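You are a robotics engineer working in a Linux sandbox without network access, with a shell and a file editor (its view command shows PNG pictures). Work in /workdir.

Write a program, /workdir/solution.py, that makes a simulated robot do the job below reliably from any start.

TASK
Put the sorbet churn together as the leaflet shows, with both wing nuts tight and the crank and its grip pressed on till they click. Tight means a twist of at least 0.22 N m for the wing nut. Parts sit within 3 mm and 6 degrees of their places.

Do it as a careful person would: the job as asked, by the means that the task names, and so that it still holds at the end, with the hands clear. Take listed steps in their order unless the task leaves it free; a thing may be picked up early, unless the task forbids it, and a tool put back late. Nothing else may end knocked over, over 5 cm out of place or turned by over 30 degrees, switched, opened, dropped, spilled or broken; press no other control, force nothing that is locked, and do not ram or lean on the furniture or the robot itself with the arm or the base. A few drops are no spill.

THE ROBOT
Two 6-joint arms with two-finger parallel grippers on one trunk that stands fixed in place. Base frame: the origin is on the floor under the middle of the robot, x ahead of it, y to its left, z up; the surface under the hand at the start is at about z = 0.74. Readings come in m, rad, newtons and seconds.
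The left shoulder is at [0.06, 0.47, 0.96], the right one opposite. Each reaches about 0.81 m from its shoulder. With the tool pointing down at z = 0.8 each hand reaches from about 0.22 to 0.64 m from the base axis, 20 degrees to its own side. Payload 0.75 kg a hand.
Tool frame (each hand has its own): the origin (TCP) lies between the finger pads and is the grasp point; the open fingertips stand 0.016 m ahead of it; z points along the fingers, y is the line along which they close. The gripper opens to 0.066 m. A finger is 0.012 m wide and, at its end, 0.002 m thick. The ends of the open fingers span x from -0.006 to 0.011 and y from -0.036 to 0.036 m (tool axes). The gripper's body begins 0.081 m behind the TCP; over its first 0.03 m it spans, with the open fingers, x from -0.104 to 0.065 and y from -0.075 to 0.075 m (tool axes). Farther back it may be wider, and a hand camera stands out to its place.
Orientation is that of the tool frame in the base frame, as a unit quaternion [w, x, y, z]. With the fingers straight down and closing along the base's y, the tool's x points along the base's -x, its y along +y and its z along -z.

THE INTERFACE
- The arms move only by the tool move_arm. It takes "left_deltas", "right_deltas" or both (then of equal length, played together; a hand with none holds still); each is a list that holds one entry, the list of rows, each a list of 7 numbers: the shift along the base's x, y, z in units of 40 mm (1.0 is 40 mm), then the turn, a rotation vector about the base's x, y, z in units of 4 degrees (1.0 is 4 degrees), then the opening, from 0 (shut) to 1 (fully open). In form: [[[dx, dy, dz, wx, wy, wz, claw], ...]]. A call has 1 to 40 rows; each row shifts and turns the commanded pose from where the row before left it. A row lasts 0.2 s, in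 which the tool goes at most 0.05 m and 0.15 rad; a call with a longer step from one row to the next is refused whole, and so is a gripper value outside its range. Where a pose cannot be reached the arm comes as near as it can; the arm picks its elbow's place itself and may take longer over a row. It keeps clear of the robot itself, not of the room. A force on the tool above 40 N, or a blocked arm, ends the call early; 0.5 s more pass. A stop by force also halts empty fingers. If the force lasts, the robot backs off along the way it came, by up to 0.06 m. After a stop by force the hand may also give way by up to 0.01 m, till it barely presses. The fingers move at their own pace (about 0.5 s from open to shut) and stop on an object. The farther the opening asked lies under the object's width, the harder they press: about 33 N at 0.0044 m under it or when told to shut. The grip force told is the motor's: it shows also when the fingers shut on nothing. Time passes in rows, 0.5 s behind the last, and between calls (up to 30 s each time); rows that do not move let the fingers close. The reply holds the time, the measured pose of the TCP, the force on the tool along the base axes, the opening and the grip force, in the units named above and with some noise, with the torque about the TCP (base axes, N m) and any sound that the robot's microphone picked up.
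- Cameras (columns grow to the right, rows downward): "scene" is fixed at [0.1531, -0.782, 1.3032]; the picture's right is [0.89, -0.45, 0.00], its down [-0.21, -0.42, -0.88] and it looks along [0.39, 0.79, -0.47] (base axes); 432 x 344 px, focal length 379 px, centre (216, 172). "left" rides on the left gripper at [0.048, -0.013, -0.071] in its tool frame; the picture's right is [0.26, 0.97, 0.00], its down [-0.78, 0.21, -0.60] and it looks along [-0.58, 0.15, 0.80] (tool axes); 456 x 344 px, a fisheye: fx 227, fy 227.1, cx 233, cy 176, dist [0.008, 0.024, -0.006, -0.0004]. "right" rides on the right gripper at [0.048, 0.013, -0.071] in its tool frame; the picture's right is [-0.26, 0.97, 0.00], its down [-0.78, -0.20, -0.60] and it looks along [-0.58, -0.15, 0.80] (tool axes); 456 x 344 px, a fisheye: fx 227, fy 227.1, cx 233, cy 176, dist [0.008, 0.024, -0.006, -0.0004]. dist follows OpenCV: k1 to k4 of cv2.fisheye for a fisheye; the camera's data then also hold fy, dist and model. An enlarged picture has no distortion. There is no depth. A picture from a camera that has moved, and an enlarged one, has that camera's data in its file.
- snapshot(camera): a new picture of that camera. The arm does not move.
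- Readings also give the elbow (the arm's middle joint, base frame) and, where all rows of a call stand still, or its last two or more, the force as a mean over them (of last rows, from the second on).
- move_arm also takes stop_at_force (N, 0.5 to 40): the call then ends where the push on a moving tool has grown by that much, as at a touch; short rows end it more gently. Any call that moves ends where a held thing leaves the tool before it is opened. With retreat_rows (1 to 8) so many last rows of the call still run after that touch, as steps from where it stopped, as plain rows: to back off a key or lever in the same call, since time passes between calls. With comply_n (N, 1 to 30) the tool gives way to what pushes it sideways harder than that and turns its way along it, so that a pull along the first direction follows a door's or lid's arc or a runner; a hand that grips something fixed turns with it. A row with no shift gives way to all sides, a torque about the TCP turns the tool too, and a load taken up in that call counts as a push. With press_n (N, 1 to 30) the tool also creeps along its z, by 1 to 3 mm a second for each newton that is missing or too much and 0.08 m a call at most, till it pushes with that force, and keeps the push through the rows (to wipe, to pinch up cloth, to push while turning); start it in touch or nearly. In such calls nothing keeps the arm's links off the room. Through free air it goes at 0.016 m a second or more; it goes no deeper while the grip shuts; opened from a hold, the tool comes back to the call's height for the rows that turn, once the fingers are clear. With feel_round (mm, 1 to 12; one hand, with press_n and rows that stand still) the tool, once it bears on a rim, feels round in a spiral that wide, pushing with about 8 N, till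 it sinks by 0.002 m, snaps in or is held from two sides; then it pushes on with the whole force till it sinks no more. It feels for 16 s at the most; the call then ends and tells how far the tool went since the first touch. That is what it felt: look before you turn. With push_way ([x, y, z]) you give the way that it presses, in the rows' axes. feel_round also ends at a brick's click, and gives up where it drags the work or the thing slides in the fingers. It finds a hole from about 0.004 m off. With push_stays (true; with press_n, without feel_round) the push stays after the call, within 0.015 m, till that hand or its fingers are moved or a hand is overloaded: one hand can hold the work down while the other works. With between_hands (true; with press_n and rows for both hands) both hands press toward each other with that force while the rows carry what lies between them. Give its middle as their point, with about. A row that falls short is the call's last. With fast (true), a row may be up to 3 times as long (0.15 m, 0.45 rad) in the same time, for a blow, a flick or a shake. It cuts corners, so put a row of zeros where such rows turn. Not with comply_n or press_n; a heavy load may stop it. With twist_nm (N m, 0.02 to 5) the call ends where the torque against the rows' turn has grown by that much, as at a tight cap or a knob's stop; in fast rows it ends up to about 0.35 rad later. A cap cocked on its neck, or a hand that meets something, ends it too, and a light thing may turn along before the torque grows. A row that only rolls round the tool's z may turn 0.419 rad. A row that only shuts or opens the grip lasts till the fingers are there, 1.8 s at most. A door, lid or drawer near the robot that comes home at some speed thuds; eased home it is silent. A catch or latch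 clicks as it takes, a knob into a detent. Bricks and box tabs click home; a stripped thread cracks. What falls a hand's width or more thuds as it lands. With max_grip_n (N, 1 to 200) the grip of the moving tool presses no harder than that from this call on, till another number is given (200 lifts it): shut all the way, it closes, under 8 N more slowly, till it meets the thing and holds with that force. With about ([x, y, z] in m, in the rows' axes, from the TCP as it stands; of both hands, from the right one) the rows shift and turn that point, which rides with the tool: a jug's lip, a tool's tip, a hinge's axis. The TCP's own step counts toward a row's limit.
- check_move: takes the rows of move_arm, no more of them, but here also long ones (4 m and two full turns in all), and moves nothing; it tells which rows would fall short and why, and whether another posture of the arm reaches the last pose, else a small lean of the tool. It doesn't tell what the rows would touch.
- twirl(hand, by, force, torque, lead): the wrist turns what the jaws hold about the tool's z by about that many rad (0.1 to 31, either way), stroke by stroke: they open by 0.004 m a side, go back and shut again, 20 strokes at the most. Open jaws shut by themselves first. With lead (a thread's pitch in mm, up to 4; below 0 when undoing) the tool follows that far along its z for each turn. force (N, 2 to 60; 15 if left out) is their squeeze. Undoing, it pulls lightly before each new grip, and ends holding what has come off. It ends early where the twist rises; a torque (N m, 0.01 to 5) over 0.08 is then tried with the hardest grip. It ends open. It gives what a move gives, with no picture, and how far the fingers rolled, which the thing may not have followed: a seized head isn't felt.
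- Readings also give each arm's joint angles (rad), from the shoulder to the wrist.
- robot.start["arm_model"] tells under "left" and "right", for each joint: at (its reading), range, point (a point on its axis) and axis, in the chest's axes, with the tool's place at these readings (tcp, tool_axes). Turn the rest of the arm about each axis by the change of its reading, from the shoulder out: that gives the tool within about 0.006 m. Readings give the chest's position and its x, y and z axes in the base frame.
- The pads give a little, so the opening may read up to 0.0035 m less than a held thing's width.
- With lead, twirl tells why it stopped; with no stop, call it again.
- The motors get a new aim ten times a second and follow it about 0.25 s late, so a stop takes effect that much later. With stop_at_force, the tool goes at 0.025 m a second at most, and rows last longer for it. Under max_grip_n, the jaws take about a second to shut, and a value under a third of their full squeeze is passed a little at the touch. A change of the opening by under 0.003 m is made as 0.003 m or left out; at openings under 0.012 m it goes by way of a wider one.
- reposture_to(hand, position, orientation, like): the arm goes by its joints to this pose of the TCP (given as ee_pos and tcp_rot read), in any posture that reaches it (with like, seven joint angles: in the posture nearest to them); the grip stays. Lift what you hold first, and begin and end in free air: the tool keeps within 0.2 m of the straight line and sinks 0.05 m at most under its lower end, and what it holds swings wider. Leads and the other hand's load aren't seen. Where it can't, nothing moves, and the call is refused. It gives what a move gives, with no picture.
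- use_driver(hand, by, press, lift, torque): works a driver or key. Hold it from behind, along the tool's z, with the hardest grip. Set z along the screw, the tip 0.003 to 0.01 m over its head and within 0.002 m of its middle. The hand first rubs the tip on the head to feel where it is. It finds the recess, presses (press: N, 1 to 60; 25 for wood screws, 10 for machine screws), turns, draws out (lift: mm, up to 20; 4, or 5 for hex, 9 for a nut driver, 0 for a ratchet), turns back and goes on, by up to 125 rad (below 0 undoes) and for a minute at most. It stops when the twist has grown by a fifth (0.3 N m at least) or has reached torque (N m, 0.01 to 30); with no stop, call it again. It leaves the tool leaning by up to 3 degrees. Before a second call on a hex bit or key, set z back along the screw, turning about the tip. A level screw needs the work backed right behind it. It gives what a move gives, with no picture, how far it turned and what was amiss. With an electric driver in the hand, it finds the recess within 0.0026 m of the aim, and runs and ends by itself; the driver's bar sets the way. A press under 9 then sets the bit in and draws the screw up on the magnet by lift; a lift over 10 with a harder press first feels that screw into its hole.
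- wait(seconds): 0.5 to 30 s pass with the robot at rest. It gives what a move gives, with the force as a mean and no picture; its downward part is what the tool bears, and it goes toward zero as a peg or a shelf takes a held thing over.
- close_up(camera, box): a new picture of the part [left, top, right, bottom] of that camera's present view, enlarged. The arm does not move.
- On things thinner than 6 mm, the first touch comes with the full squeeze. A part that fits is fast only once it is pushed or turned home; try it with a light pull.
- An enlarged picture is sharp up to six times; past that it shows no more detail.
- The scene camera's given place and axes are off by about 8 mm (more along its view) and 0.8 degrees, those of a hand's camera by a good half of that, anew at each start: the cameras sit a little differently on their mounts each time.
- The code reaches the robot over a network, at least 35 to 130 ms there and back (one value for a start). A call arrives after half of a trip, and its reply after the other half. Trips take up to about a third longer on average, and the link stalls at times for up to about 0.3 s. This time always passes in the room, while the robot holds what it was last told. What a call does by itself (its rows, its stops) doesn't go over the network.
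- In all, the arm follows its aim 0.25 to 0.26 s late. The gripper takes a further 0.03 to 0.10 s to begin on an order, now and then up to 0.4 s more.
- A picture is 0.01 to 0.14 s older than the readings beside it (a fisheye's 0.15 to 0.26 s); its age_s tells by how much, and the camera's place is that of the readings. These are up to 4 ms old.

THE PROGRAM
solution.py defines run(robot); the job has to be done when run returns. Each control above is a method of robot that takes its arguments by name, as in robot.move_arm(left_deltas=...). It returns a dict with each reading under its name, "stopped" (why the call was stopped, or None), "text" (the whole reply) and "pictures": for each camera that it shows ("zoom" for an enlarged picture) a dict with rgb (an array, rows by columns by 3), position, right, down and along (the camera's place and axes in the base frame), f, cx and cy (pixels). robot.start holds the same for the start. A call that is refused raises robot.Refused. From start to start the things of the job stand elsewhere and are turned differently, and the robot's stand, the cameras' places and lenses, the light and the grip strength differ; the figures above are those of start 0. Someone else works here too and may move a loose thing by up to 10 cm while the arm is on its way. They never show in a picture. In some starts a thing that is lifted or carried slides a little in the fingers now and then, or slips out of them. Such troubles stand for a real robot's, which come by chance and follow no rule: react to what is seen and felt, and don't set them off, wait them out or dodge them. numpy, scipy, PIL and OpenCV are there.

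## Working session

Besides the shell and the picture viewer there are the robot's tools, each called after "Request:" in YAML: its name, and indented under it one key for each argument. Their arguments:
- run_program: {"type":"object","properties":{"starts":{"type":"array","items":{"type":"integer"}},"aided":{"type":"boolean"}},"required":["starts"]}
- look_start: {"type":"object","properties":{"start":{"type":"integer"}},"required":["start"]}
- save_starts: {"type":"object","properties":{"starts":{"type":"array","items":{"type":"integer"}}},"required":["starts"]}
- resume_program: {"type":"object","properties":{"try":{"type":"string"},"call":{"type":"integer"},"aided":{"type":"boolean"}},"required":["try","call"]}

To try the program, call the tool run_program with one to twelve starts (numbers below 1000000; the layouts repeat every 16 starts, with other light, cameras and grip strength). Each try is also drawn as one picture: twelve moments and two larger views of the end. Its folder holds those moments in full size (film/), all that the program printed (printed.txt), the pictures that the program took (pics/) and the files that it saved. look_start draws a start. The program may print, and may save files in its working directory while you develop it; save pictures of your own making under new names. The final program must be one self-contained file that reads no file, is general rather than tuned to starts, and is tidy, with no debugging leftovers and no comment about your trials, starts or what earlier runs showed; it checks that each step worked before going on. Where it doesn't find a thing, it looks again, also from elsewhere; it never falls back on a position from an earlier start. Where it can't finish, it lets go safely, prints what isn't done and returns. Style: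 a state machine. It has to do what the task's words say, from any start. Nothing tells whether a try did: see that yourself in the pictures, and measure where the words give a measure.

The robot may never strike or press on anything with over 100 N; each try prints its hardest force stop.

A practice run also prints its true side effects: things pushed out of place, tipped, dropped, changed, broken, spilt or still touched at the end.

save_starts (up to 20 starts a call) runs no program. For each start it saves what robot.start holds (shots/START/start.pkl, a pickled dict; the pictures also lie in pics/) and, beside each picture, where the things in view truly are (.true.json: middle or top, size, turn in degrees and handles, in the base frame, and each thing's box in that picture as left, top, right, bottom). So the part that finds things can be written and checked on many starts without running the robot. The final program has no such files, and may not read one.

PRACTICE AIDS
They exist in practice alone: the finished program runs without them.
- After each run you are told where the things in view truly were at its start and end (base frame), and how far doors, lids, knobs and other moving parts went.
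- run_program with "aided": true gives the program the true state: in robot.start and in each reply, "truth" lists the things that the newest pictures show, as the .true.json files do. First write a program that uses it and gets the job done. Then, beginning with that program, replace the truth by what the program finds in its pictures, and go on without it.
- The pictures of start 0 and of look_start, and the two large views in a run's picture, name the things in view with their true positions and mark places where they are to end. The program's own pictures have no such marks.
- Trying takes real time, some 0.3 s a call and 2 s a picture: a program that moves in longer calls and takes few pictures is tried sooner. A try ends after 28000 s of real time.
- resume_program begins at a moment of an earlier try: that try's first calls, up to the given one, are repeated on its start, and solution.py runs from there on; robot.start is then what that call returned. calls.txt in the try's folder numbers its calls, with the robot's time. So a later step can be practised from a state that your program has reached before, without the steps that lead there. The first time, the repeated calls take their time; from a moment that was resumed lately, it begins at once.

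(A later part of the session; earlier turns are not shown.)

```bash
cd /workdir; cat src/i_job.py; cat src/g_hands.py
```

```text
# --------------------------------------------------------------------------------------------------------- job

ORDER = ('can', 'pack', 'dasher', 'lid', 'bridge', 'bush', 'nut', 'crank', 'grip')
FASTENING = {'nut': 'screw', 'crank': 'click', 'grip': 'click'}
PATIENCE = 8


class Job:
    """The state machine. Each state is a method that returns the name of the next one."""

    def __init__(self, robot):
        self.churn, self.state, self.move = Churn(robot), 'survey', None
        self.trouble, self.mishaps, self.freed, self.turns = None, collections.Counter(), set(), 0

    @property
    def arm(self):
        return self.churn.arms[self.move.hand]

    @property
    def part(self):
        return self.move and self.move.part

    def step(self):
        try:
            self.state = getattr(self, self.state)()
        except (Trouble, ValueError) as trouble:
            print(f'{self.state}: {trouble}')
            self.trouble = trouble
            self.mishaps[self.part] += 1
            self.state = 'recover' if self.mishaps[self.part] < PATIENCE else 'finish'

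    def survey(self):
        self.churn.survey(self.churn.calibrate())
        return 'choose'

    def choose(self):
        """Picks the next step of the leaflet."""
        churn = self.churn
        churn.search()
        if not any(churn.inside(part) for part in churn.standing()) and not churn.tub_is_handy():
            return 'draw_tub'
        churn.reserved = np.zeros((0, 3))
        for name in ORDER:
            parts = [part for part in churn.named(name) if not part.fitted]
            for part in parts:
                if part.fast and name == 'crank' and abs(churn.askew(part)) > 3 * DEG and self.turns < 4:
                    return 'square'
                if part.fast or name not in FASTENING and churn.sits(part):
                    part.fitted = True
                    return 'choose'
                if name in FASTENING and churn.is_started(part) and (name == 'nut' or self.mishaps[part] % 3 < 2):
                    self.move = Move(0, part, 'right', None, None, part.pose, True)
                    return 'screw' if name == 'nut' else 'push_home'
            if parts:
                moves = [churn.plan(part) for part in parts]
                if all(move.cost == np.inf for move in moves):
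                    moves += [churn.plan(other, early=True) for other in churn.crowding(parts)]
                return self.begin(moves)
        return 'finish'

    def begin(self, moves):
        self.move = min(moves, key=lambda move: move.cost)
        if self.move.cost == np.inf:
            raise Trouble(f'no hand can move the {self.part.name}')
        return 'pick'

    def draw_tub(self):
        """Draws the tub nearer; first moves what stands in its way, and what it would hem in."""
        churn = self.churn
        plan = churn.plan_draw()
        churn.reserve(*plan[1:])
        parts = churn.in_the_way()
        if parts:
            wide = [part for part in parts if part.name in ('can', 'lid')]
            moves = [churn.plan(part, early=True) for part in wide]
            if all(move.cost == np.inf for move in moves):
                moves += [churn.plan(part, early=True) for part in parts if part not in wide]
            return self.begin(moves)
        for part in [part for part in churn.hemmed_in() if part not in self.freed]:
            self.freed.add(part)
            way = churn.plan(part, early=True)
            if way.cost < np.inf:
                return self.begin([way])
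        churn.draw(*plan)
        return 'choose'

    def pick(self):
        arm = self.churn.use(self.move.hand, self.part.middle)
        self.churn.pick(arm, self.part, self.move.grasp, self.move.width, self.churn.lift(self.part))
        return 'insert' if self.move.is_goal else 'set_down'

    def set_down(self):
        self.churn.set_down(self.churn.use(self.move.hand, self.move.pose[:3, 3]), self.move.pose)
        return 'choose'

    def insert(self):
        self.churn.insert(self.arm, self.churn.choose_seat(self.arm))
        return FASTENING.get(self.part.name, 'let_go')

    def screw(self):
        churn, nut = self.churn, self.part
        if self.arm.load:
            churn.start_nut(self.arm)
        churn.screw(self.arm, nut)
        nut.fast = True
        nut.put(churn.seated(nut))
        self.arm.rise(HOVER)
        self.arm.grip(OPEN)
        churn.find_tub(self.arm)
        return 'choose'

    def click(self):
        churn, part, arm = self.churn, self.part, self.arm
        part.fast = churn.click(arm)
        if not part.fast and churn.height(arm, churn.nearest_seat(part, arm.tool @ arm.load.pose)) < -6 * MM:
            raise Trouble(f'the {part.name} has missed its seat')
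        return 'let_go'

    def push_home(self):
        self.part.fast = self.churn.push_home(self.part)
        if not self.part.fast:
            raise Trouble(f'the {self.part.name} does not click')
        return 'check'

    def square(self):
        self.turns += 1
        self.churn.square_crank(self.part)
        return 'check'

    def let_go(self):
        self.churn.release(self.arm)
        self.arm.grip(OPEN)
        return 'check'

    def check(self):
        self.churn.check(self.part)
        if not self.churn.sits(self.part):
            raise Trouble(f'the {self.part.name} is beside its place')
        return 'choose'

    def recover(self):
        """Frees the hands, and finds out where things are."""
        churn, part = self.churn, self.part
        for arm in churn.arms.values():
            if arm.load and (arm.load.part is churn.tub or arm.load.part.fast):
                self.trouble = Lost(arm.unload())
                arm.relax()
            elif arm.load and not arm.load.fills(arm.gap):
                self.trouble = Lost(arm.unload())
            churn.back_out(arm)
        if not churn.surveyed:
            return 'survey'
        if isinstance(self.trouble, Lost):
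            churn.find_again(self.trouble.part)
        elif part in churn.standing() and part.name in FASTENING and churn.inside(part):
            churn.find_again(part)
        if not (part and self.arm.load):
            return 'choose'
        churn.feel(self.arm)
        again = self.move.is_goal and self.mishaps[part] % 3 and not isinstance(self.trouble, Misgrasp)
        return 'insert' if again else 'put_back'

    def put_back(self):
        self.churn.put_back(self.churn.use(self.move.hand))
        self.churn.find_tub(self.arm)
        return 'choose'

    def finish(self):
        """Sets down what a hand still holds, takes the hands clear and tells what is not done."""
        churn = self.churn
        for arm in sorted(churn.arms.values(), key=lambda arm: not arm.load):
            if arm.load and (arm.load.part is churn.tub or arm.load.part.fast or not arm.load.fills(arm.gap)):
                arm.unload()
            for action in (churn.back_out, churn.put_back, churn.lower, churn.park):
                try:
                    if arm.load or action in (churn.back_out, churn.park):
                        action(arm)
                except (Trouble, ValueError) as trouble:
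                    print(f'finish: {trouble}')
        undone = [part.name for name in ORDER for part in churn.named(name) if not part.fitted]
        print('Not fitted: ' + ', '.join(undone) if undone else 'The churn is put together.')


def run(robot):
    job = Job(robot)
    while job.state:
        job.step()


# ---------------------------------------------------------------------------------------------------- handling

NEARLY, IN_HAND = (4, 4, 1.5, .5, .5, 5), (1.5, 1, 1.5, 2, 4, 3)
SWINGS = sorted(range(-35, 36, 5), key=abs)
AXLE, SPARE = .07, 14 * MM


class Load:
    """A part in a hand: its pose in the tool's frame and its width between the fingers."""

    def __init__(self, part, pose, width):
        self.part, self.pose, self.width = part, pose, width

    def fills(self, gap):
        return max(self.width - 4.5 * MM, .5 * MM) < gap < self.width + 2.5 * MM

    def swung(self, degrees):
        """The poses that the part has if it pivots between the finger pads."""
        return shift(z=.012) @ turn('y', np.array(degrees) * DEG) @ shift(z=-.012) @ self.pose

    def guesses(self, tool, swings):
        """Two rounds of poses that the part may have; one that hangs by a round shaft may also have twisted."""
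        twists = turn('z', np.array((0, -11, 11) if self.part.kind.swings else (0,)) * DEG)
        poses = (tool @ self.swung(swings))[:, None] @ twists
        return poses[0], poses[1:].reshape(-1, 4, 4)


class Handler(Bench):
    """Picks parts up, sets them down and draws the tub over the table."""

    def __init__(self, robot):
        super().__init__(robot)
        self.reserved = np.zeros((0, 3))

    def measure(self, part, rounds, spread, pictures, about=None, least=None):
        """The pose of a part in pictures, or None. The guesses are tried round by round, till one fits well."""
        fits, least = [], LEAST_QUALITY[part.name] if least is None else least
        for guesses in rounds:
            fits += [Fit(part.shape, guess, doubt(guess, spread, about), pictures, self.others(part)) for guess in guesses]
            best = max(fits, key=lambda fit: fit.quality)
            if best.quality > least + .1:
                break
        return best.pose if best.quality > least else None

    def sight(self, arm, part, spread=NEARLY, spins=()):
        """Measures a standing part with one camera. A part that has been hard to take may show less clearly."""
        picture = arm.look(move(part.pose, part.shape.points) + self.rng.uniform(-.01, .01, part.shape.points.shape))
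        pose = self.measure(part, ([part.pose], part.pose @ turn('z', np.array(spins) * DEG)), spread, [picture],
                            least=LEAST_QUALITY[part.name] - .035 * min(len(part.failed[1:]), 3))
        if pose is None:
            raise Lost(part)
        part.put(pose)

    def take(self, arm, part, grasp, width):
        """Shuts the fingers on a part, after a last look at it."""
        arm.spread = width + OPENING
        arm.claw = min(arm.spread / OPEN, 1.)
        self.travel(arm, inverse(arm.hand, backed(part.pose @ grasp, HOVER)))
        part.failed.append((arm.hand, part.pose @ grasp))
        self.sight(arm, part)
        tool = part.pose @ grasp
        tool = nudged(tool, np.r_[0, 0, 0, np.cross(tool[:3, 1], unit(tool[:3, 1] * (1, 1, 0)))])
        tool = raised(tool, max(part.skin[:, 2].min() + 2 * MM - move(tool, FINGER_POINTS)[:, 2].min(), 0))
        for height in (.035, .018, .007):
            arm.reach(raised(tool, height))
        arm.settle(tool, close=.9 * MM)
        if norm(arm.miss(tool)[:3] * (1, 1, .7)) > 4 * MM:
            raise Trouble(f'the fingers did not get to the {part.name}')
        if arm.force[2] > 10:
            arm.ease()
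        arm.grip(0)
        load = Load(part, inv(tool) @ part.pose, width)
        if not load.fills(arm.gap):
            raise Trouble(f'the fingers did not get the {part.name}')
        part.failed.pop()
        arm.load = load

    def pick(self, arm, part, grasp, width, lift):
        self.take(arm, part, grasp, width)
        arm.rise(lift)
        if part.kind.swings:
            self.dangle(arm)
        self.feel(arm)

    @staticmethod
    def dangle(arm):
        """Slackens the grip by degrees, so that the part swings nearly upright, and tightens it again."""
        for squeeze in (18, 12, 8, 6, 4, 200):
            arm.play(np.array([arm.aim] * 5), max_grip_n=squeeze)
        arm.load.pose = max(arm.load.swung(range(-180, 180)), key=lambda pose: (arm.tool @ pose)[2, 2])

    def feel(self, arm):
        """Measures how a part sits in the fingers, with that hand's camera."""
        load, tool = arm.load, arm.tool
        picture = arm.look(move(tool @ load.swung((-10, 10)), load.part.shape.points).reshape(-1, 3))
        pose = self.measure(load.part, load.guesses(tool, SWINGS), IN_HAND, [picture], tool @ shift(z=.012))
        if pose is not None:
            load.pose = inv(tool) @ pose

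    def release(self, arm):
        """Opens the fingers and lifts them off."""
        arm.unload()
        arm.grip(arm.spread)
        arm.rise(HOVER)

    def set_down(self, arm, pose):
        part = arm.load.part
        self.travel(arm, inverse(arm.hand, raised(pose @ inv(arm.load.pose), HOVER)))
        self.feel(arm)
        tool = pose @ inv(arm.load.pose)
        for height in (.025, .007):
            arm.reach(raised(tool, height))
        arm.line(raised(tool, -3 * MM))
        self.release(arm)
        part.put(pose)
        self.sight(arm, part)

    def put_back(self, arm):
        """Sets the held part down wherever the hand can."""
        load = arm.load
        places, waste = self.stops(load.part)
        poses = (places[:, None] @ load.part.kind.alike).reshape(-1, 4, 4)
        costs = self.room().cost(arm.hand, poses @ inv(load.pose), load.width + OPENING, HOVER)
        if costs.min(initial=np.inf) == np.inf:
            raise Trouble(f'there is no place to set the {load.part.name} down')
        self.set_down(arm, poses[(costs + np.repeat(waste, len(load.part.kind.alike))).argmin()])

    def lower(self, arm):
        """Lowers the held part straight down till it bears on something, and lets go."""
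        for _ in range(5):
            arm.press(3)
        self.release(arm)

    def stops(self, part):
        """Free places on the table for a part, and a cost for each that favours leaving wide spaces whole."""
        empty = self.bare & (self.room(part).heights < TABLE + MM) & (self.from_reserved(part) > .012)
        free = cv2.distanceTransform(np.uint8(empty), cv2.DIST_L2, 5) * Room.STEP
        reach = np.min([norm(Room.PLACES - shoulder[:2]) for shoulder in SHOULDER.values()], 0)
        poses = []
        for rest in part.kind.usual + [np.eye(4)] * (part.name == 'grip'):
            outline = thinned(move(rest, part.shape.points) * (1, 1, 0), .008)
            cells = (free > np.ptp(outline, axis=0)[:2].min() / 2 + SPARE) & (reach > .27) & (reach < .68)
            spots = shift(*Room.PLACES[::2, ::2][cells[::2, ::2]].T, TABLE)
            for yaw in np.arange(0, 2 * np.pi if len(part.kind.yaws(rest)) > 1 else .1, np.pi / 6):
                fitting = spots[free.flat[Room.cell(move(spots @ turn('z', yaw), outline))].min(-1) > SPARE]
                while len(fitting):
                    spot = fitting[(free + .05 * reach).flat[Room.cell(fitting[:, :2, 3])].argmin()]
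                    poses.append(spot @ turn('z', yaw) @ rest)
                    fitting = fitting[norm((fitting - spot)[:, :2, 3]) > .07]
        poses = np.array(poses).reshape(-1, 4, 4)
        return poses, 8 * np.minimum(free.flat[Room.cell(move(poses, part.shape.middle))], .1)

    # ---- the tub

    def tub_goal(self):
        """Where both arms reach into the tub, and the right hand stands upright over both studs."""
        x = max(self.front + .095, .38)
        reach = min(.5 + (x - .38) / 2, .53)
        way = np.array([x - SHOULDER['right'][0], 0])
        way[1] = np.sqrt(reach ** 2 - way[0] ** 2)
        now = heading(self.tub.pose[:, 0])
        return shift(*SHOULDER['right'][:2] + way, TABLE) @ turn('z', now + wrap(heading(way) + np.pi / 2 - now, np.pi))

    def tub_is_handy(self):
        studs = move(self.tub.pose, STUDS)
        miss = offset(self.tub.pose, self.tub_goal())
        return norm(studs[:, :2] - SHOULDER['right'][:2]).max() < .547 and norm(miss[:2]) < .025 and miss[0] < .015

    def ghosts(self, slack=.012):
        """The tub's skin at the places round its goal where it may come to stand."""
        skin = move(self.tub_goal() @ inv(self.tub.pose), self.tub.skin)
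        return [skin + (x, y, 0) for x, y in itertools.product(both(slack), repeat=2)]

    def hemmed_in(self):
        """The parts that no hand could take once the tub stands at its goal."""
        room = Room(self.arms, self.ground, self.ghosts())
        return [part for part in self.standing(self.tub)
                if grasp_costs(room, part.kind, part.pose[None], HOVER)[0].min() == np.inf]

    def tub_way(self, grip, goal):
        """The poses by which the tub, led by a point of its rim, comes to its goal: it trails like a cart."""
        axle = shift(*-AXLE * unit(grip[:2])) @ turn('z', heading(grip))
        start, end = self.tub.pose @ axle, goal @ axle
        way, first = end[:2, 3] - start[:2, 3], heading(start[:, 0])
        course = first + wrap(heading(way) - first) if norm(way) > .012 else first
        marks = np.array([(*start[:2, 3], first), (*start[:2, 3], course), (*end[:2, 3], course),
                          (*end[:2, 3], course + wrap(heading(end[:, 0]) - course))])
        length = np.r_[0, np.cumsum(norm(np.diff(marks, axis=0) * (1, 1, .16)) + 1e-9)]
        x, y, yaw = (np.interp(np.linspace(0, length[-1], 40), length, column) for column in marks.T)
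        return shift(x, y, TABLE) @ turn('z', yaw) @ inv(axle), length[-1] / 39

    def plan_draw(self):
        """The hand, the grasp and the tub's poses of the pull that brings it nearest to its goal."""
        tub, goal, plans = self.tub, self.tub_goal(), []
        room = Room(self.arms, self.ground, [tub.skin])
        grasps = (tub.kind.alike[:, None] @ tub.kind.grasps).reshape(-1, 4, 4)
        for hand in HANDS:
            costs = room.cost(hand, tub.pose @ grasps, tub.kind.widths[0] + OPENING, HOVER)
            for grasp, cost in zip(grasps[costs < np.inf], costs[costs < np.inf]):
                poses, step = self.tub_way(grasp[:3, 3], goal)
                q = inverse(hand, poses @ grasp)
                good = within(q, .08) & (q[:, 4] > .3) & within(inverse(hand, raised(poses @ grasp, HOVER)), .03)
                done = int(np.cumprod(good & (abs(np.diff(q, axis=0, prepend=q[:1])).max(1) < .2)).sum())
                if done > 3:
                    left = norm(offset(poses[done - 1], goal) * (1, 1, 1, 0, 0, .1))
                    stretch = max(1.2 - q[:done, 2].min(), 0)
                    plans.append((left + .35 * step * done + .004 * cost + .12 * stretch, hand, grasp, poses[:done]))
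        if not plans:
            raise Trouble('no hand can draw the tub')
        return min(plans, key=lambda plan: plan[0])[1:]

    def reserve(self, grasp, poses):
        """Notes the space that the tub and the hand that draws it pass through."""
        goal = self.tub_goal()
        sweep = np.r_[poses, [nudged(poses[-1], k * offset(poses[-1], goal)) for k in np.linspace(0, 1, 20)]]
        tub = thinned(move(inv(self.tub.pose), self.tub.skin), 6 * MM)
        tub[:, 2] = np.where(norm(tub[:, :2]) < .1, 0, .095)
        tools = np.r_[poses @ grasp, backed(poses[[0, -1]] @ grasp, HOVER)]
        self.reserved = np.r_[move(sweep, tub).reshape(-1, 3), move(tools, hand_points(.03)).reshape(-1, 3)]

    def from_reserved(self, part):
        """How far each cell lies from the reserved space, as far as that is low enough to matter to a part."""
        outside = np.ones(Room.CELLS, np.uint8)
        outside.flat[Room.cell(self.reserved[self.reserved[:, 2] < part.skin[:, 2].max() + .015])] = 0
        return cv2.distanceTransform(outside, cv2.DIST_L2, 5) * Room.STEP

    def in_the_way(self):
        return [part for part in self.standing(self.tub)
                if not part.fitted and self.from_reserved(part).flat[Room.cell(part.skin)].min() < SPARE]

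    def crowding(self, parts):
        """Reserves the space round some parts, and returns the others that stand in it."""
        self.reserved = np.concatenate([part.middle * (1, 1, 0) + lattice(both(50), both(50), (0, 0), 4) for part in parts])
        return [part for part in self.in_the_way() if part not in parts]

    def draw(self, hand, grasp, poses):
        """Draws the tub along in short steps, lifting a little so that it does not tip."""
        arm, tub = self.use(hand), self.tub
        self.take(arm, tub, grasp, tub.kind.widths[0])
        marks, lift, stops = list(poses @ grasp), .016, 0
        for _ in range(110):
            step = arm.miss(marks[0]) * (1, 1, 0, 0, 0, 1)
            length = norm(step * (1, 1, 1, .1, .1, .1))
            if length < (.014 if len(marks) > 1 else .006):
                marks.pop(0)
            else:
                try:
                    arm.line(raised(arm.tool, lift) if lift else nudged(arm.tool, step * min(1, .014 / length)), .033)
                    lift = 0
                except Stop:
                    lift, stops = .016 + SAG, stops + 1
            if not marks or stops > 4:
                break
        arm.relax()
        self.release(arm)
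        tub.put(flat(tub.pose))
        self.find_tub(arm)

    def find_tub(self, arm):
        """Measures the tub anew; what stands in it has gone along."""
        (built, whole), before = self.built(), self.tub.pose
        riders = [part for part in self.standing() if part in built or self.inside(part)]
        for distance, x, y in ((.32, -.4, -.4), (.42, -.1, -.7), (.36, -.7, -.1)):
            self.aim(arm, move(before, whole.middle), distance, np.array([x, y * SIDE[arm.hand], 1]))
            if arm.claw < 1 and not arm.load:
                arm.grip(OPEN)
            picture = arm.look()
            pose = self.spot_tub(whole, picture, ON_TABLE)
            if pose is not None:
                fit = Fit(whole, pose, doubt(pose, ON_TABLE), [picture, arm.look(move(pose, whole.points))], self.others(*built))
                if fit.quality > LEAST_QUALITY['tub']:
                    for part in riders:
                        part.put(fit.pose @ inv(before) @ part.pose)
                    return
        raise Lost(self.tub)
```

```bash
cd /workdir; cat src/d_arm.py; cat dev/hook.py; cat dev/e2.py; cat dev/cfg.py
```

```text
# -------------------------------------------------------------------------------------------------------- arms

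SAG = 6 * MM


class Stop(Trouble):
    """The robot has ended a move early."""


class Refusal(Trouble):
    """The robot has not begun a move."""


class Arm:
    """One arm with its gripper and camera. Its poses are true ones: the calibration is applied to all readings."""

    def __init__(self, robot, hand):
        self.robot, self.hand, self.claw, self.spread, self.at_rest = robot, hand, 1., OPEN, False
        self.note(robot.start)
        self.aim, self.lead, self.slop, self.load = self.read, np.zeros(6), np.ones(6), None
        self.first_picture = robot.start['pictures'][hand]
        self.calibration = Calibration(hand, inv(self.read) @ camera_pose(self.first_picture))
        self.gain = white_balance(self.first_picture)

    def note(self, reply):
        self.read = frame(Rotation.from_quat(np.roll(reply[self.hand + '_tcp_rot'], -1)).as_matrix(),
                          reply[self.hand + '_ee_pos'])
        self.gap, self.force = reply[self.hand + '_finger_gap'], np.array(reply[self.hand + '_wrist_force'])
        return reply

    @property
    def q(self):
        return inverse(self.hand, self.read) + self.calibration.errors[:6]

    @property
    def tool(self):
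        return self.calibration.true(self.read)

    def wrist(self, tool=None):
        """How far the wrist is rolled about the tool's z: now, or at other poses."""
        return SIDE[self.hand] * inverse(self.hand, self.tool if tool is None else tool)[..., 5]

    def reading(self, q):
        """What the tool's pose reads at true joint angles."""
        return forward(self.hand, q - self.calibration.errors[:6])

    def backlash(self, q):
        """How far each joint's aim has to lead it before its friction lets it move; slop is learnt in short moves."""
        reach = ELBOW[0] * np.cos(q[1]) + ELBOW[1] * np.sin(q[1]) + FOREARM * np.sin(q[1] + q[2])
        return np.array([.15, 1.8 * max(reach, .1), .37, .14, .19, .13]) * DEG * self.slop

    def play(self, aims, longest=.14, **options):
        """Commands one aim after the other, in rows that turn by `longest` rad at the most; returns the last reply."""
        steps = offset(np.concatenate([[self.aim], aims[:-1]]), aims)
        shares = 1 + np.maximum(norm(steps[:, :3]) / .047, norm(steps[:, 3:]) / longest).astype(int)
        steps = np.repeat(steps / shares[:, None], shares, 0) / ([.04] * 3 + [4 * DEG] * 3)
        rows, self.at_rest = np.c_[steps, np.full(len(steps), self.claw)].round(5).tolist(), False
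        for k in range(0, len(rows), 40):
            try:
                reply = self.note(self.robot.move_arm(**{self.hand + '_deltas': [rows[k:k + 40]]}, **options))
            except self.robot.Refused as refusal:
                raise Refusal(f'a move was refused: {refusal}')
            self.aim = self.read
            if 'would meet' in reply['text']:
                self.lead = np.zeros(6)
                raise Stop(f'the {self.hand} arm would meet the robot')
            if reply['stopped']:
                break
        else:
            self.aim = self.read if 'out of reach' in reply['text'] else aims[-1]
        if self.load and not self.load.fills(self.gap):
            raise Trouble(f'the {self.load.part.name} has slipped out of the fingers')
        if reply['stopped'] and not options:
            self.lead = np.zeros(6)
            raise Stop(f'the {self.hand} arm stopped: {reply["stopped"]}')
        return reply

    def follow(self, path, speed, **options):
        """Runs smoothly along joint angles that lie close together, at up to `speed` m a second.

        The aim leads each joint by its backlash, and keeps whatever bias it has besides.
        """
        poses = self.reading(path)
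        steps = offset(poses[:-1], poses[1:])
        length = np.r_[0, np.cumsum(np.maximum(norm(steps[:, :3]), .3 * norm(steps[:, 3:])) + 1e-9)]
        rows = int(length[-1] / (.2 * speed)) + 1
        pace = np.minimum(1, np.minimum(np.arange(1, rows + 3), np.arange(rows + 2, 0, -1)) / 3) if rows > 2 else np.ones(rows)
        done = np.cumsum(pace) / pace.sum()
        marks = np.transpose([np.interp(np.r_[0, done] * length[-1], length, column) for column in path.T])
        bias, aims = offset(self.reading(path[0] + self.lead), self.aim), []
        for before, q in zip(marks, marks[1:]):
            self.lead = np.clip(self.lead + 4 * (q - before), *both(self.backlash(q)))
            aims.append(nudged(self.reading(q + self.lead), bias))
        return self.play(np.array(aims), **options)

    def line(self, pose, speed=.08, **options):
        """Shifts the aim by the straight way from where the tool is to pose."""
        start = self.tool
        way = offset(start, pose)
        path = inverse(self.hand, np.array([nudged(start, k * way) for k in np.linspace(0, 1, 12)]))
        if not within(path[-1], -.12):
            raise Trouble(f'the {self.hand} arm does not reach')
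        before = self.lead
        reply = self.follow(path, speed, **options)
        wanted, moved, play = path[-1] - path[0], self.q - path[0], self.backlash(self.q)
        if norm(way[:3]) < .012 and self.force[2] < 8 and not options:
            excess = (moved - wanted) * np.sign(wanted) * (abs(self.lead - before) > play)
            self.slop = np.clip(self.slop * np.clip(1 - .25 * excess / play, .75, 1.1), .3, 1.3)
        lead = np.where(abs(moved) < .15 * DEG, self.lead + wanted - moved, np.sign(moved))
        self.lead = np.clip(np.where(abs(path - path[0]).max(0) > .5 * DEG, self.lead, lead), *both(self.backlash(self.q)))
        return reply

    def miss(self, pose, point=(0, 0, 0)):
        """The step from the tool's pose to `pose`, told at a point of the tool."""
        return offset(self.tool @ shift(*point), pose @ shift(*point))

    def reach(self, pose):
        """Goes straight to a pose, where nothing should be in the way."""
        self.line(pose)
        if self.force[2] > 12 and self.miss(pose)[2] < -4.5 * MM:
            raise Trouble(f'something is in the way of the {self.hand} hand')

    def settle(self, pose, point=(0, 0, 0), close=.5 * MM):
        """Corrects till a point of the tool is close to where it lies at pose; each try asks a little less.

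        A tool that bears on something just over that pose stays at that height.
        """
        for allowed in close * np.arange(1, 3, .2):
            over = -self.miss(pose, point)[2]
            if self.force[2] > 10 and 0 < over < 4 * MM:
                pose = raised(pose, over + .5 * MM)
            miss = self.miss(pose, point)
            if norm(miss[:2]) < allowed and abs(miss[2]) < max(2 * MM, allowed) and norm(miss[3:]) < 18 * allowed:
                break
            self.reach(pose)

    def is_free(self):
        """Notes that nothing touches the arm, which tells where its aim lies."""
        self.aim = frame(self.aim[:3, :3], self.reading(self.q + self.lead)[:3, 3] + UP * SAG)

    def rise(self, height):
        """Goes straight up, as far as the arm can."""
        poses = raised(self.tool, np.linspace(0, height, 12))
        reached = int(np.cumprod(within(inverse(self.hand, poses[1:]), -.1)).sum())
        for allowed in (0, 12 * MM):
            if reached and self.miss(poses[reached])[2] > allowed:
                self.line(poses[reached])

    def relax(self):
        """Brings the aim back to the tool, so that the arm no longer pushes."""
        self.lead = np.zeros(6)
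        self.play(frame(self.aim[:3, :3], np.linspace(self.aim[:3, 3], self.read[:3, 3] + UP * SAG, 6)))

    def press(self, force, **options):
        """Pushes straight down with that force."""
        return self.play(np.array([self.aim] * 5), press_n=force, push_way=[0, 0, -1], **options)

    def ease(self):
        """Lifts the aim after a press, till the arm no longer pushes."""
        for _ in range(8):
            if self.force[2] > 5:
                self.play(np.array([raised(self.aim, (self.force[2] + 3) * .4 * MM)] * 2))
        self.is_free()

    def roll(self, angle, step=.41, **options):
        """Turns the wrist alone, by `step` rad a row at the most."""
        aims = self.aim @ turn('z', np.linspace(0, angle, int(abs(angle) / step) + 2)[1:])
        try:
            return self.play(aims, .415, **options)
        except Refusal:
            return self.play(aims, **options)

    def spin(self, angle):
        """Rolls the free hand. If it tips in half a turn, that tells how the aim's axis really lies."""
        axis = self.read[:3, 2]
        self.roll(angle)
        if abs(abs(angle) - np.pi) < .8:
            self.aim = nudged(self.aim, np.r_[0, 0, 0, np.cross(axis, self.read[:3, 2]) / 2])

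    def grip(self, gap):
        self.claw = min(gap / OPEN, 1.)
        self.play(np.array([self.aim]))

    def unload(self):
        """Notes that the held part stays where it is now, and returns it."""
        load, self.load = self.load, None
        load.part.put(self.tool @ load.pose)
        return load.part

    def look(self, points=None):
        """A picture of the whole view, or enlarged round the points."""
        if not self.at_rest:
            self.note(self.robot.wait(seconds=.5))
            self.at_rest = True
        if points is None:
            return self.posed(self.robot.snapshot(camera=self.hand)['pictures'][self.hand])
        view = self.posed(self.first_picture)
        uv = view.project(points)
        uv = uv[view.shows(points)]
        if not len(uv) or np.ptp(uv, axis=0).max() > 210:
            return self.look()
        half = max(38, np.ptp(uv, axis=0).max() * .55 + 8)
        middle = np.clip((uv.min(0) + uv.max(0)) / 2, half, view.size - half)
        corners = [int(v) for v in np.r_[middle - half, middle + half]]
        return self.posed(self.robot.close_up(camera=self.hand, box=corners)['pictures']['zoom'])

    def posed(self, data):
        return self.repose(Picture(data, self.gain), self.read, self.gap)

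    def repose(self, picture, read, gap):
        tool = self.calibration.true(read)
        picture.pose, picture.fingers, picture.taken = tool @ self.calibration.mount, fingers(tool, gap), (read, gap)
        return picture
# ---- development harness
import pickle as _pk, os as _os, sys as _sys, time as _time
np.set_printoptions(precision=1, suppress=True, linewidth=200)
class Tap:
    def __init__(s, rb):
        s.rb=rb; s.n=0; s.start=rb.start; s.Refused=rb.Refused; s.truth=rb.start.get('truth'); s.log=open('log.txt','a',buffering=1); s.r=rb.start
    def __getattr__(s, name):
        def call(**kw):
            s.n+=1
            r=getattr(s.rb,name)(**kw)
            if r.get('truth'): s.truth=r['truth']
            if 'clock' in r and 'left_ee_pos' in r:
                s.r=r
                extra=[l for l in r['text'].split('\n') if l and not l.startswith(('left_','right_','chest','clock','left joint','right joint'))]
                h=kw.get('hand') or ('left' if 'left_deltas' in kw else 'right')
                o={k:v for k,v in kw.items() if 'deltas' not in k}
                if name!='wait' or extra:
                    rows=np.array(kw.get(h+'_deltas',[[[0]*7]])[0])
                    L(f"#{s.n} t{r['clock']:.0f} {name[:4]} {h[0]} {o or ''} n{len(rows)} d{rows[:,:3].sum(0)*40} p{np.array(r[h+'_ee_pos'])*1e3} F{r[h+'_wrist_force']} T{r[h+'_wrist_torque'][2]} q{r[h+'_joint angles'][-1]:.2f} gap{r[h+'_finger_gap']*1e3:.1f} {[e[:260] for e in extra] or ''}")
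            return r
        return call
def L(*a): print(*a,file=_tap.log)
def fmt(v): return np.r_[v[:3]/MM,v[3:]/DEG]
_fit0=Fit.__init__;_nfit=[0]
def _fit(s,shape,guess,cov,pictures,others=(),*a,**k):
    _fit0(s,shape,guess,cov,pictures,others,*a,**k)
    name=[n for n,v in SHAPES.items() if v is shape];name=name[0] if name else 'whole';_nfit[0]+=1
    L(f"  fit{_nfit[0]} #{_tap.n} {name} q{s.quality:.2f} n{s.count} d{fmt(offset(guess,s.pose))} sd{fmt(np.sqrt(np.diag(s.covariance)))} at{s.pose[:3,3]/MM} y{heading(s.pose[:,0])/DEG:.1f}")
    ims=[]
    for p in pictures[:2]:
        im=p.rgb.copy()
        for u in p.outline(shape,s.pose,others)[1]: cv2.circle(im,(int(u[0]*16),int(u[1]*16)),10,(255,0,255),-1,cv2.LINE_AA,4)
        ims.append(cv2.copyMakeBorder(im,0,max(0,456-im.shape[0]),0,0,0)[:456])
    if ims: cv2.imwrite(f'fits/{_nfit[0]:03d}_{name}.jpg',np.hstack(ims)[...,::-1])
    if DUMP and name not in('tub','whole'):
        _pk.dump((name,guess,cov,s.pose,[(p.rgb,p.f,p.lens,p.centre,p.pose,[m for _,m in p.fingers],p.slack) for p in pictures],[([n for n,v in SHAPES.items() if v is a][0],b) for a,b in others],a,k),open(f'fits/{_nfit[0]:03d}.pkl','wb'))
Fit.__init__=_fit;DUMP=1
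class _P(_pk.Pickler):
    def persistent_id(s,o):
        if o is _tap: return 'robot'
        if isinstance(o,Kind): return 'K'+o.name
        if isinstance(o,Shape): return 'S'+([n for n,v in SHAPES.items() if v is o]+['finger'])[0]
        if isinstance(o,type) and o.__module__==__name__: return 'C'+o.__name__
class _U(_pk.Unpickler):
    def persistent_load(s,k): return _tap if k=='robot' else KINDS[k[1:]] if k[0]=='K' else SHAPES.get(k[1:],FINGER) if k[0]=='S' else globals()[k[1:]]
def checkpoint(job,tag):
    _P(open(f'ck/{_tap.n}.pkl','wb'),2).dump(job);L(f'== {tag} #{_tap.n} cpu{_time.process_time():.0f}')
def begin(robot):
    global _tap
    for d in('fits','ck'): _os.makedirs(d,exist_ok=True)
    _tap=Tap(robot)
    if robot.start['clock']>0:
        t,n=open('/workdir/resume.txt').read().split();_tap.n=int(n)
        return _tap,_U(open(f'/workdir/runs/{t}/ck/{n}.pkl','rb')).load()
    return _tap,None
TN={'churn tub':'tub','churn can':'can','cold pack':'pack','dasher':'dasher','can lid':'lid','churn bridge':'bridge','brass bush':'bush','wing nut':'nut','crank':'crank','crank grip':'grip'}
def truths(name=None): return [(TN[t['name']],t['centre'],t['yaw'],t['tilt']) for t in _tap.truth or [] if t['name'] in TN and name in(None,TN[t['name']])]
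def showmap(b,name='map.png'):
    r=b.room();im=np.dstack([np.clip((r.heights-TABLE)*900,0,255)]*3).astype(np.uint8);im[b.bare&(r.heights<TABLE+.001)]=(0,90,0)
    cv2.imwrite(name,im[60:290,60:420][::-1,::-1])

_line0=Arm.line
def _line(s,pose,*a,**k):
    q0=s.q;l0=s.lead.copy();r=_line0(s,pose,*a,**k)
    L(f"     miss{fmt(s.miss(pose))} want{(inverse(s.hand,pose)-q0)[:3]/DEG} got{(s.q-q0)[:3]/DEG} lead{l0[:3]/DEG}>{s.lead[:3]/DEG}");return r
Arm.line=_line
_l0=Lost.__init__
Lost.__init__=lambda s,p,*a: Trouble.__init__(s,p) if isinstance(p,str) else _l0(s,p,*a)

_chk=Churn.check
def _check(s,part):
    _chk(s,part);t=sorted(truths(part.name),key=lambda t:norm(t[1]-part.middle))[:1]
    L(f"  CHECK {part.name} miss{fmt(s.miss(part))} mid{part.middle/MM} tub{s.tub.pose[:2,3]/MM} y{heading(s.tub.pose[:,0])/DEG:.1f} truth{t}{truths('tub')}")
Churn.check=_check
_st=Job.step
def _step(s):
    t,st=s.trouble,s.state;_st(s)
    if s.trouble is not t:
        L('  TROUBLE',st,s.trouble)
        if not isinstance(s.trouble,Trouble):
            import traceback;L(''.join(traceback.format_exception(s.trouble)))
Job.step=_step
exec(open('/workdir/dev/hook.py').read())
def run(robot):
    robot,job=begin(robot)
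    job=job or Job(robot)
    cfg=dict(globals());exec(open('/workdir/dev/cfg.py').read(),cfg)
    b=job.churn
    try:
        cfg.get('prep',lambda job:0)(job)
        while job.state:
            m=job.move
            checkpoint(job,job.state+(f' {m.part.name} {m.hand} cost{m.cost:.1f} lean{slant(-(m.part.pose@m.grasp)[:3,2])/DEG:.0f}/{slant(-(m.pose@m.grasp)[:3,2])/DEG:.0f} {m.part.pose[:2,3]/MM}->{m.pose[:2,3]/MM}' if job.state=='pick' else ''))
            if cfg['stop'](job): break
            job.step()
    except Exception as e:
        import traceback;L(traceback.format_exc());print('CRASH',job.state,repr(e),[(f.name,f.lineno) for f in traceback.extract_tb(e.__traceback__)][-3:])
    if 'after' in cfg:
        try: cfg['after'](job,robot)
        except Exception as e:
            import traceback;L(traceback.format_exc());print('CRASH after',repr(e))
    if b.bare is not None: showmap(b)
def stop(job): return sum(job.mishaps.values())>12
```

```bash
cd /workdir; grep -h "CHECK pack" runs/045_start50/log.txt | cut -c1-420; echo; grep -n "TROUBLE" runs/045_start*/log.txt | cut -c1-140; sed -n 1,120p src/b_shapes.py
```

```text
  CHECK pack miss[ 1.3 -5.1 -1.2 -0.3 -0.7  1.8] mid[313.4 -97.6 831.2] tub[376.  -86.5] y140.9 truth[('pack', [0.314, -0.098, 0.832], -82.0, 0)][('tub', [0.377, -0.086, 0.839], -39.0, 0)]
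  CHECK pack miss[ 1.8  3.3 -0.5 -0.4  0.1 -0.9] mid[314.9 -89.3 831.7] tub[376.  -86.5] y140.9 truth[('pack', [0.317, -0.09, 0.832], -85.0, 0)][('tub', [0.377, -0.086, 0.839], -39.0, 0)]
  CHECK pack miss[ 0.5  4.  -0.5 -0.5 -0.1 -0.1] mid[313.4 -88.4 831.8] tub[376.  -86.5] y140.9 truth[('pack', [0.316, -0.089, 0.832], -84.0, 0)][('tub', [0.377, -0.086, 0.839], -39.0, 0)]
  CHECK pack miss[ 0.8  1.9 -0.5 -0.7 -0.3 -0.4] mid[313.4 -90.2 831.7] tub[376.  -86.5] y140.9 truth[('pack', [0.315, -0.09, 0.832], -84.0, 0)][('tub', [0.377, -0.086, 0.839], -39.0, 0)]
  CHECK pack miss[-0.4  2.8  0.2 -0.1  0.1 -1. ] mid[ 382.2 -146.5  832.5] tub[376.  -86.5] y140.9 truth[('pack', [0.384, -0.146, 0.832], 6.0, 0)][('tub', [0.377, -0.086, 0.839], -39.0, 0)]
  CHECK pack miss[ 0.6  2.3  0.1 -0.1  0.   0.2] mid[ 383.  -147.1  832.4] tub[376.  -86.5] y140.9 truth[('pack', [0.385, -0.147, 0.832], 6.0, 0)][('tub', [0.377, -0.086, 0.839], -39.0, 0)]
  CHECK pack miss[ 0.8  2.7  0.1 -0.4  0.   0.2] mid[ 383.2 -146.3  832.4] tub[376.  -86.5] y140.9 truth[('pack', [0.385, -0.145, 0.832], 7.0, 0)][('tub', [0.377, -0.086, 0.839], -39.0, 0)]
  CHECK pack miss[-0.6  0.6  0.  -0.2 -0.1  4.2] mid[ 381.4 -148.6  832.3] tub[376.  -86.5] y140.9 truth[('pack', [0.383, -0.148, 0.832], 11.0, 0)][('tub', [0.377, -0.086, 0.839], -39.0, 0)]
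  CHECK pack miss[ 0.8  1.2 -0.3 -0.   0.1  0.3] mid[439.9 -78.7 832. ] tub[376.  -86.5] y140.9 truth[('pack', [0.44, -0.079, 0.832], 96.0, 0)][('tub', [0.377, -0.086, 0.839], -39.0, 0)]
  CHECK pack miss[-1.7 -1.7 -0.2  0.4 -0.1  2.5] mid[367.8 -25.7 832. ] tub[376.  -86.5] y140.9 truth[('pack', [0.369, -0.027, 0.832], -171.0, 0)][('tub', [0.377, -0.086, 0.839], -39.0, 0)]
  CHECK pack miss[ 0.4  1.6 -0.3 -0.4 -0.2  0.1] mid[369.6 -21.5 832. ] tub[376.  -86.5] y140.9 truth[('pack', [0.371, -0.023, 0.832], -174.0, 0)][('tub', [0.377, -0.086, 0.839], -39.0, 0)]

runs/045_start35/log.txt:630:  TROUBLE check the pack is beside its place
runs/045_start35/log.txt:845:  TROUBLE check the pack is beside its place
runs/045_start41/log.txt:702:  TROUBLE check the pack is beside its place
runs/045_start41/log.txt:780:  TROUBLE check the pack is beside its place
runs/045_start43/log.txt:655:  TROUBLE check the pack is beside its place
runs/045_start43/log.txt:1163:  TROUBLE insert the dasher does not sit in the fingers as it should
runs/045_start48/log.txt:391:  TROUBLE pick the pack has slipped out of the fingers
runs/045_start48/log.txt:404:  TROUBLE recover the pack is not where it was
runs/045_start48/log.txt:665:  TROUBLE pick the pack has slipped out of the fingers
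runs/045_start48/log.txt:682:  TROUBLE recover the pack is not where it was
runs/045_start48/log.txt:1349:  TROUBLE pick the bridge is not where it was
runs/045_start49/log.txt:320:  TROUBLE pick the lid is not where it was
runs/045_start49/log.txt:519:  TROUBLE draw_tub the left arm stopped: stopped in row 3 (left hand): the force on the tool passed its limit a
runs/045_start49/log.txt:542:  TROUBLE recover the tub is not where it was
runs/045_start49/log.txt:710:  TROUBLE check the pack is beside its place
runs/045_start50/log.txt:527:  TROUBLE insert the can has slipped out of the fingers
runs/045_start50/log.txt:540:  TROUBLE recover the can is not where it was
runs/045_start50/log.txt:634:  TROUBLE pick the pack is not where it was
runs/045_start50/log.txt:710:  TROUBLE check the pack is beside its place
runs/045_start50/log.txt:782:  TROUBLE check the pack is beside its place
runs/045_start50/log.txt:848:  TROUBLE check the pack is beside its place
runs/045_start50/log.txt:994:  TROUBLE check the pack is beside its place
runs/045_start50/log.txt:1083:  TROUBLE check the pack is beside its place
runs/045_start50/log.txt:1168:  TROUBLE check the pack is beside its place
runs/045_start50/log.txt:1424:  TROUBLE check the pack is beside its place
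runs/045_start50/log.txt:1709:  TROUBLE pick the lid has slipped out of the fingers
runs/045_start50/log.txt:1722:  TROUBLE recover the lid is not where it was
runs/045_start50/log.txt:2739:  TROUBLE click the grip has missed its seat
runs/045_start50/log.txt:2793:  TROUBLE click the grip has missed its seat
runs/045_start53/log.txt:1021:  TROUBLE check the pack is beside its place
runs/045_start61/log.txt:704:  TROUBLE check the pack is beside its place
runs/045_start61/log.txt:927:  TROUBLE check the pack is beside its place
runs/045_start61/log.txt:1098:  TROUBLE pick the dasher is not where it was
runs/045_start62/log.txt:970:  TROUBLE check the pack is beside its place
runs/045_start62/log.txt:2306:  TROUBLE check the grip is beside its place
runs/045_start63/log.txt:363:  TROUBLE draw_tub the tub has slipped out of the fingers
runs/045_start63/log.txt:384:  TROUBLE recover the tub is not where it was
runs/045_start63/log.txt:591:  TROUBLE check the pack is beside its place
runs/045_start63/log.txt:657:  TROUBLE check the pack is beside its place
runs/045_start63/log.txt:881:  TROUBLE check the pack is beside its place
runs/045_start63/log.txt:1002:  TROUBLE pick the pack has slipped out of the fingers
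runs/045_start63/log.txt:1018:  TROUBLE recover the pack is not where it was
runs/045_start63/log.txt:2263:  TROUBLE check the grip is beside its place


# ------------------------------------------------------------------------------------------------------ shapes

COLOURS = ('blue', 'green', 'red', 'yellow', 'wood', 'pale', 'metal', 'dark')
SHARP = np.zeros((2, 3))


class Convex:
    """A convex piece: half-spaces, cut by a round wall about the z of its frame if it has a radius."""

    def __init__(self, planes, radius=None, pose=np.eye(4)):
        self.planes, self.radius, self.pose = np.array(planes, float), radius, pose
        self.lines, self.circles = [], []

    def moved(self, M):
        piece = Convex(self.planes, self.radius, M @ self.pose)
        piece.lines, piece.circles = self.lines, self.circles
        return piece

    def span(self, eye, points, grow, widen):
        """Where the rays from eye to the points enter and leave the piece, as fractions of their length."""
        R, p = self.pose[:3, :3], self.pose[:3, 3]
        o, d = (eye - p) @ R, (points - eye) @ R
        rate = d @ self.planes[:, :3].T
        rate[rate == 0] = 1e-12
        t = (grow - self.planes[:, 3] - o @ self.planes[:, :3].T) / rate
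        a, b = np.where(rate < 0, t, -9.).max(1), np.where(rate > 0, t, 9.).min(1)
        if self.radius:
            o, d = o[..., :2], d[:, :2] + 1e-9
            A, B = (d * d).sum(1), (d * o).sum(1)
            disc = B * B - A * ((o * o).sum(-1) - (self.radius + widen) ** 2)
            root = np.sqrt(np.maximum(disc, 0))
            a, b = np.maximum(a, (-B - root) / A), np.where(disc > 0, np.minimum(b, (root - B) / A), -9.)
        return a, b


def hull(corners, pose=np.eye(4)):
    """The convex piece with these corners (mm). A blunt edge carries its faces' normals: it shows only in outline."""
    corners = np.array(corners, float) * MM
    faces = ConvexHull(corners)
    piece = Convex(np.unique(faces.equations.round(7), axis=0), None, pose)
    for i, triangle in enumerate(faces.simplices):
        for k, j in enumerate(faces.neighbors[i]):
            normals = faces.equations[[i, j], :3]
            if i < j and normals[0] @ normals[1] < .999:
                piece.lines.append((*corners[np.delete(triangle, k)], normals * (normals[0] @ normals[1] > .64)))
    return piece


def box(xs, ys, zs, pose=np.eye(4)):
    return hull(list(itertools.product(xs, ys, zs)), pose)


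def rod(radius, bottom, top, x=0., rims=(True, True)):
    """An upright cylinder (mm); rims tells which of its two rims show as edges."""
    piece = Convex([(0, 0, -1, bottom * MM), (0, 0, 1, -top * MM)], radius * MM, shift(x * MM))
    piece.circles = [z * MM for z, shows in zip((bottom, top), rims) if shows]
    return piece


def bore(radius, bottom, top, x=0.):
    """A hole of which only the upper rim shows."""
    return rod(radius, bottom, top, x, (False, True))


def ring(radius, z, angles):
    return [(radius * np.cos(a * DEG), radius * np.sin(a * DEG), z) for a in angles]


class Shape:
    """Solids, each (colour, body, holes...), with points along their edges."""

    def __init__(self, solids, step=MM):
        self.solids, self.walls, runs, faces = solids, [], [], []

        def spread(length):
            n = max(2, int(length / step))
            return (np.arange(n) + .5) / n

        for colour, body, *holes in solids:
            for piece in (body, *holes):
                own = [(a + np.outer(.04 + .92 * spread(norm(b - a)), b - a), unit(b - a), normals)
                       for a, b, normals in piece.lines]
                for z in piece.circles:
                    a = 2 * np.pi * spread(2 * np.pi * piece.radius)
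                    own.append((np.c_[piece.radius * np.cos(a), piece.radius * np.sin(a), z + 0 * a],
                                np.c_[-np.sin(a), np.cos(a), 0 * a], SHARP))
                for p, d, normals in own:
                    faces += [normals @ piece.pose[:3, :3].T] * len(p)
                    runs.append((move(piece.pose, p), np.broadcast_to(d, p.shape) @ piece.pose[:3, :3].T,
                                 np.full(len(p), COLOURS.index(colour)), np.full(len(p), len(runs))))
            if body.radius:
                bottom, top = body.planes[0, 3], -body.planes[1, 3]
                self.walls.append((body, bottom + (top - bottom) * spread(top - bottom), COLOURS.index(colour)))
        self.fixed = [np.concatenate(column) for column in zip(*runs)]
        self.points, self.faces = self.fixed[0], np.array(faces)
        self.middle = (self.points.min(0) + self.points.max(0)) / 2
        self.radius = norm(self.points - self.middle).max() + 2 * MM

    def edges(self, eye):
        """Edge points, directions, colours and edge numbers as seen from eye, with the outlines of round walls."""
        shown = (self.faces * (eye - self.points)[:, None]).sum(-1).prod(-1) <= 0
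        runs = [[column[shown] for column in self.fixed]]
        for body, z, colour in self.walls:
            o = move(inv(body.pose), eye)
            half = np.arccos(min(1., body.radius / (norm(o[:2]) + 1e-9)))
            for a in heading(o) + np.array(both(half)) if half > .2 else ():
                points = move(body.pose @ turn('z', a), np.c_[body.radius + 0 * z, 0 * z, z])
                runs.append((points, np.tile(body.pose[:3, 2], (len(z), 1)), np.full(len(z), colour),
                             np.full(len(z), self.fixed[3][-1] + len(runs))))
        return [np.concatenate(column) for column in zip(*runs)]

    def strike(self, eye, points, grow=-.15 * MM):
        """How far along each ray from eye to a point the shape begins (1: it does not), and its colour there."""
        first, colours = np.ones(len(points)), np.full(len(points), -1)
        eye = np.broadcast_to(eye, points.shape)
        d = points - eye
        t = np.clip((d * (self.middle - eye)).sum(1) / (d * d).sum(1), 0, 1)
        near = np.flatnonzero(norm(eye + t[:, None] * d - self.middle) < self.radius + max(grow, 0))
```

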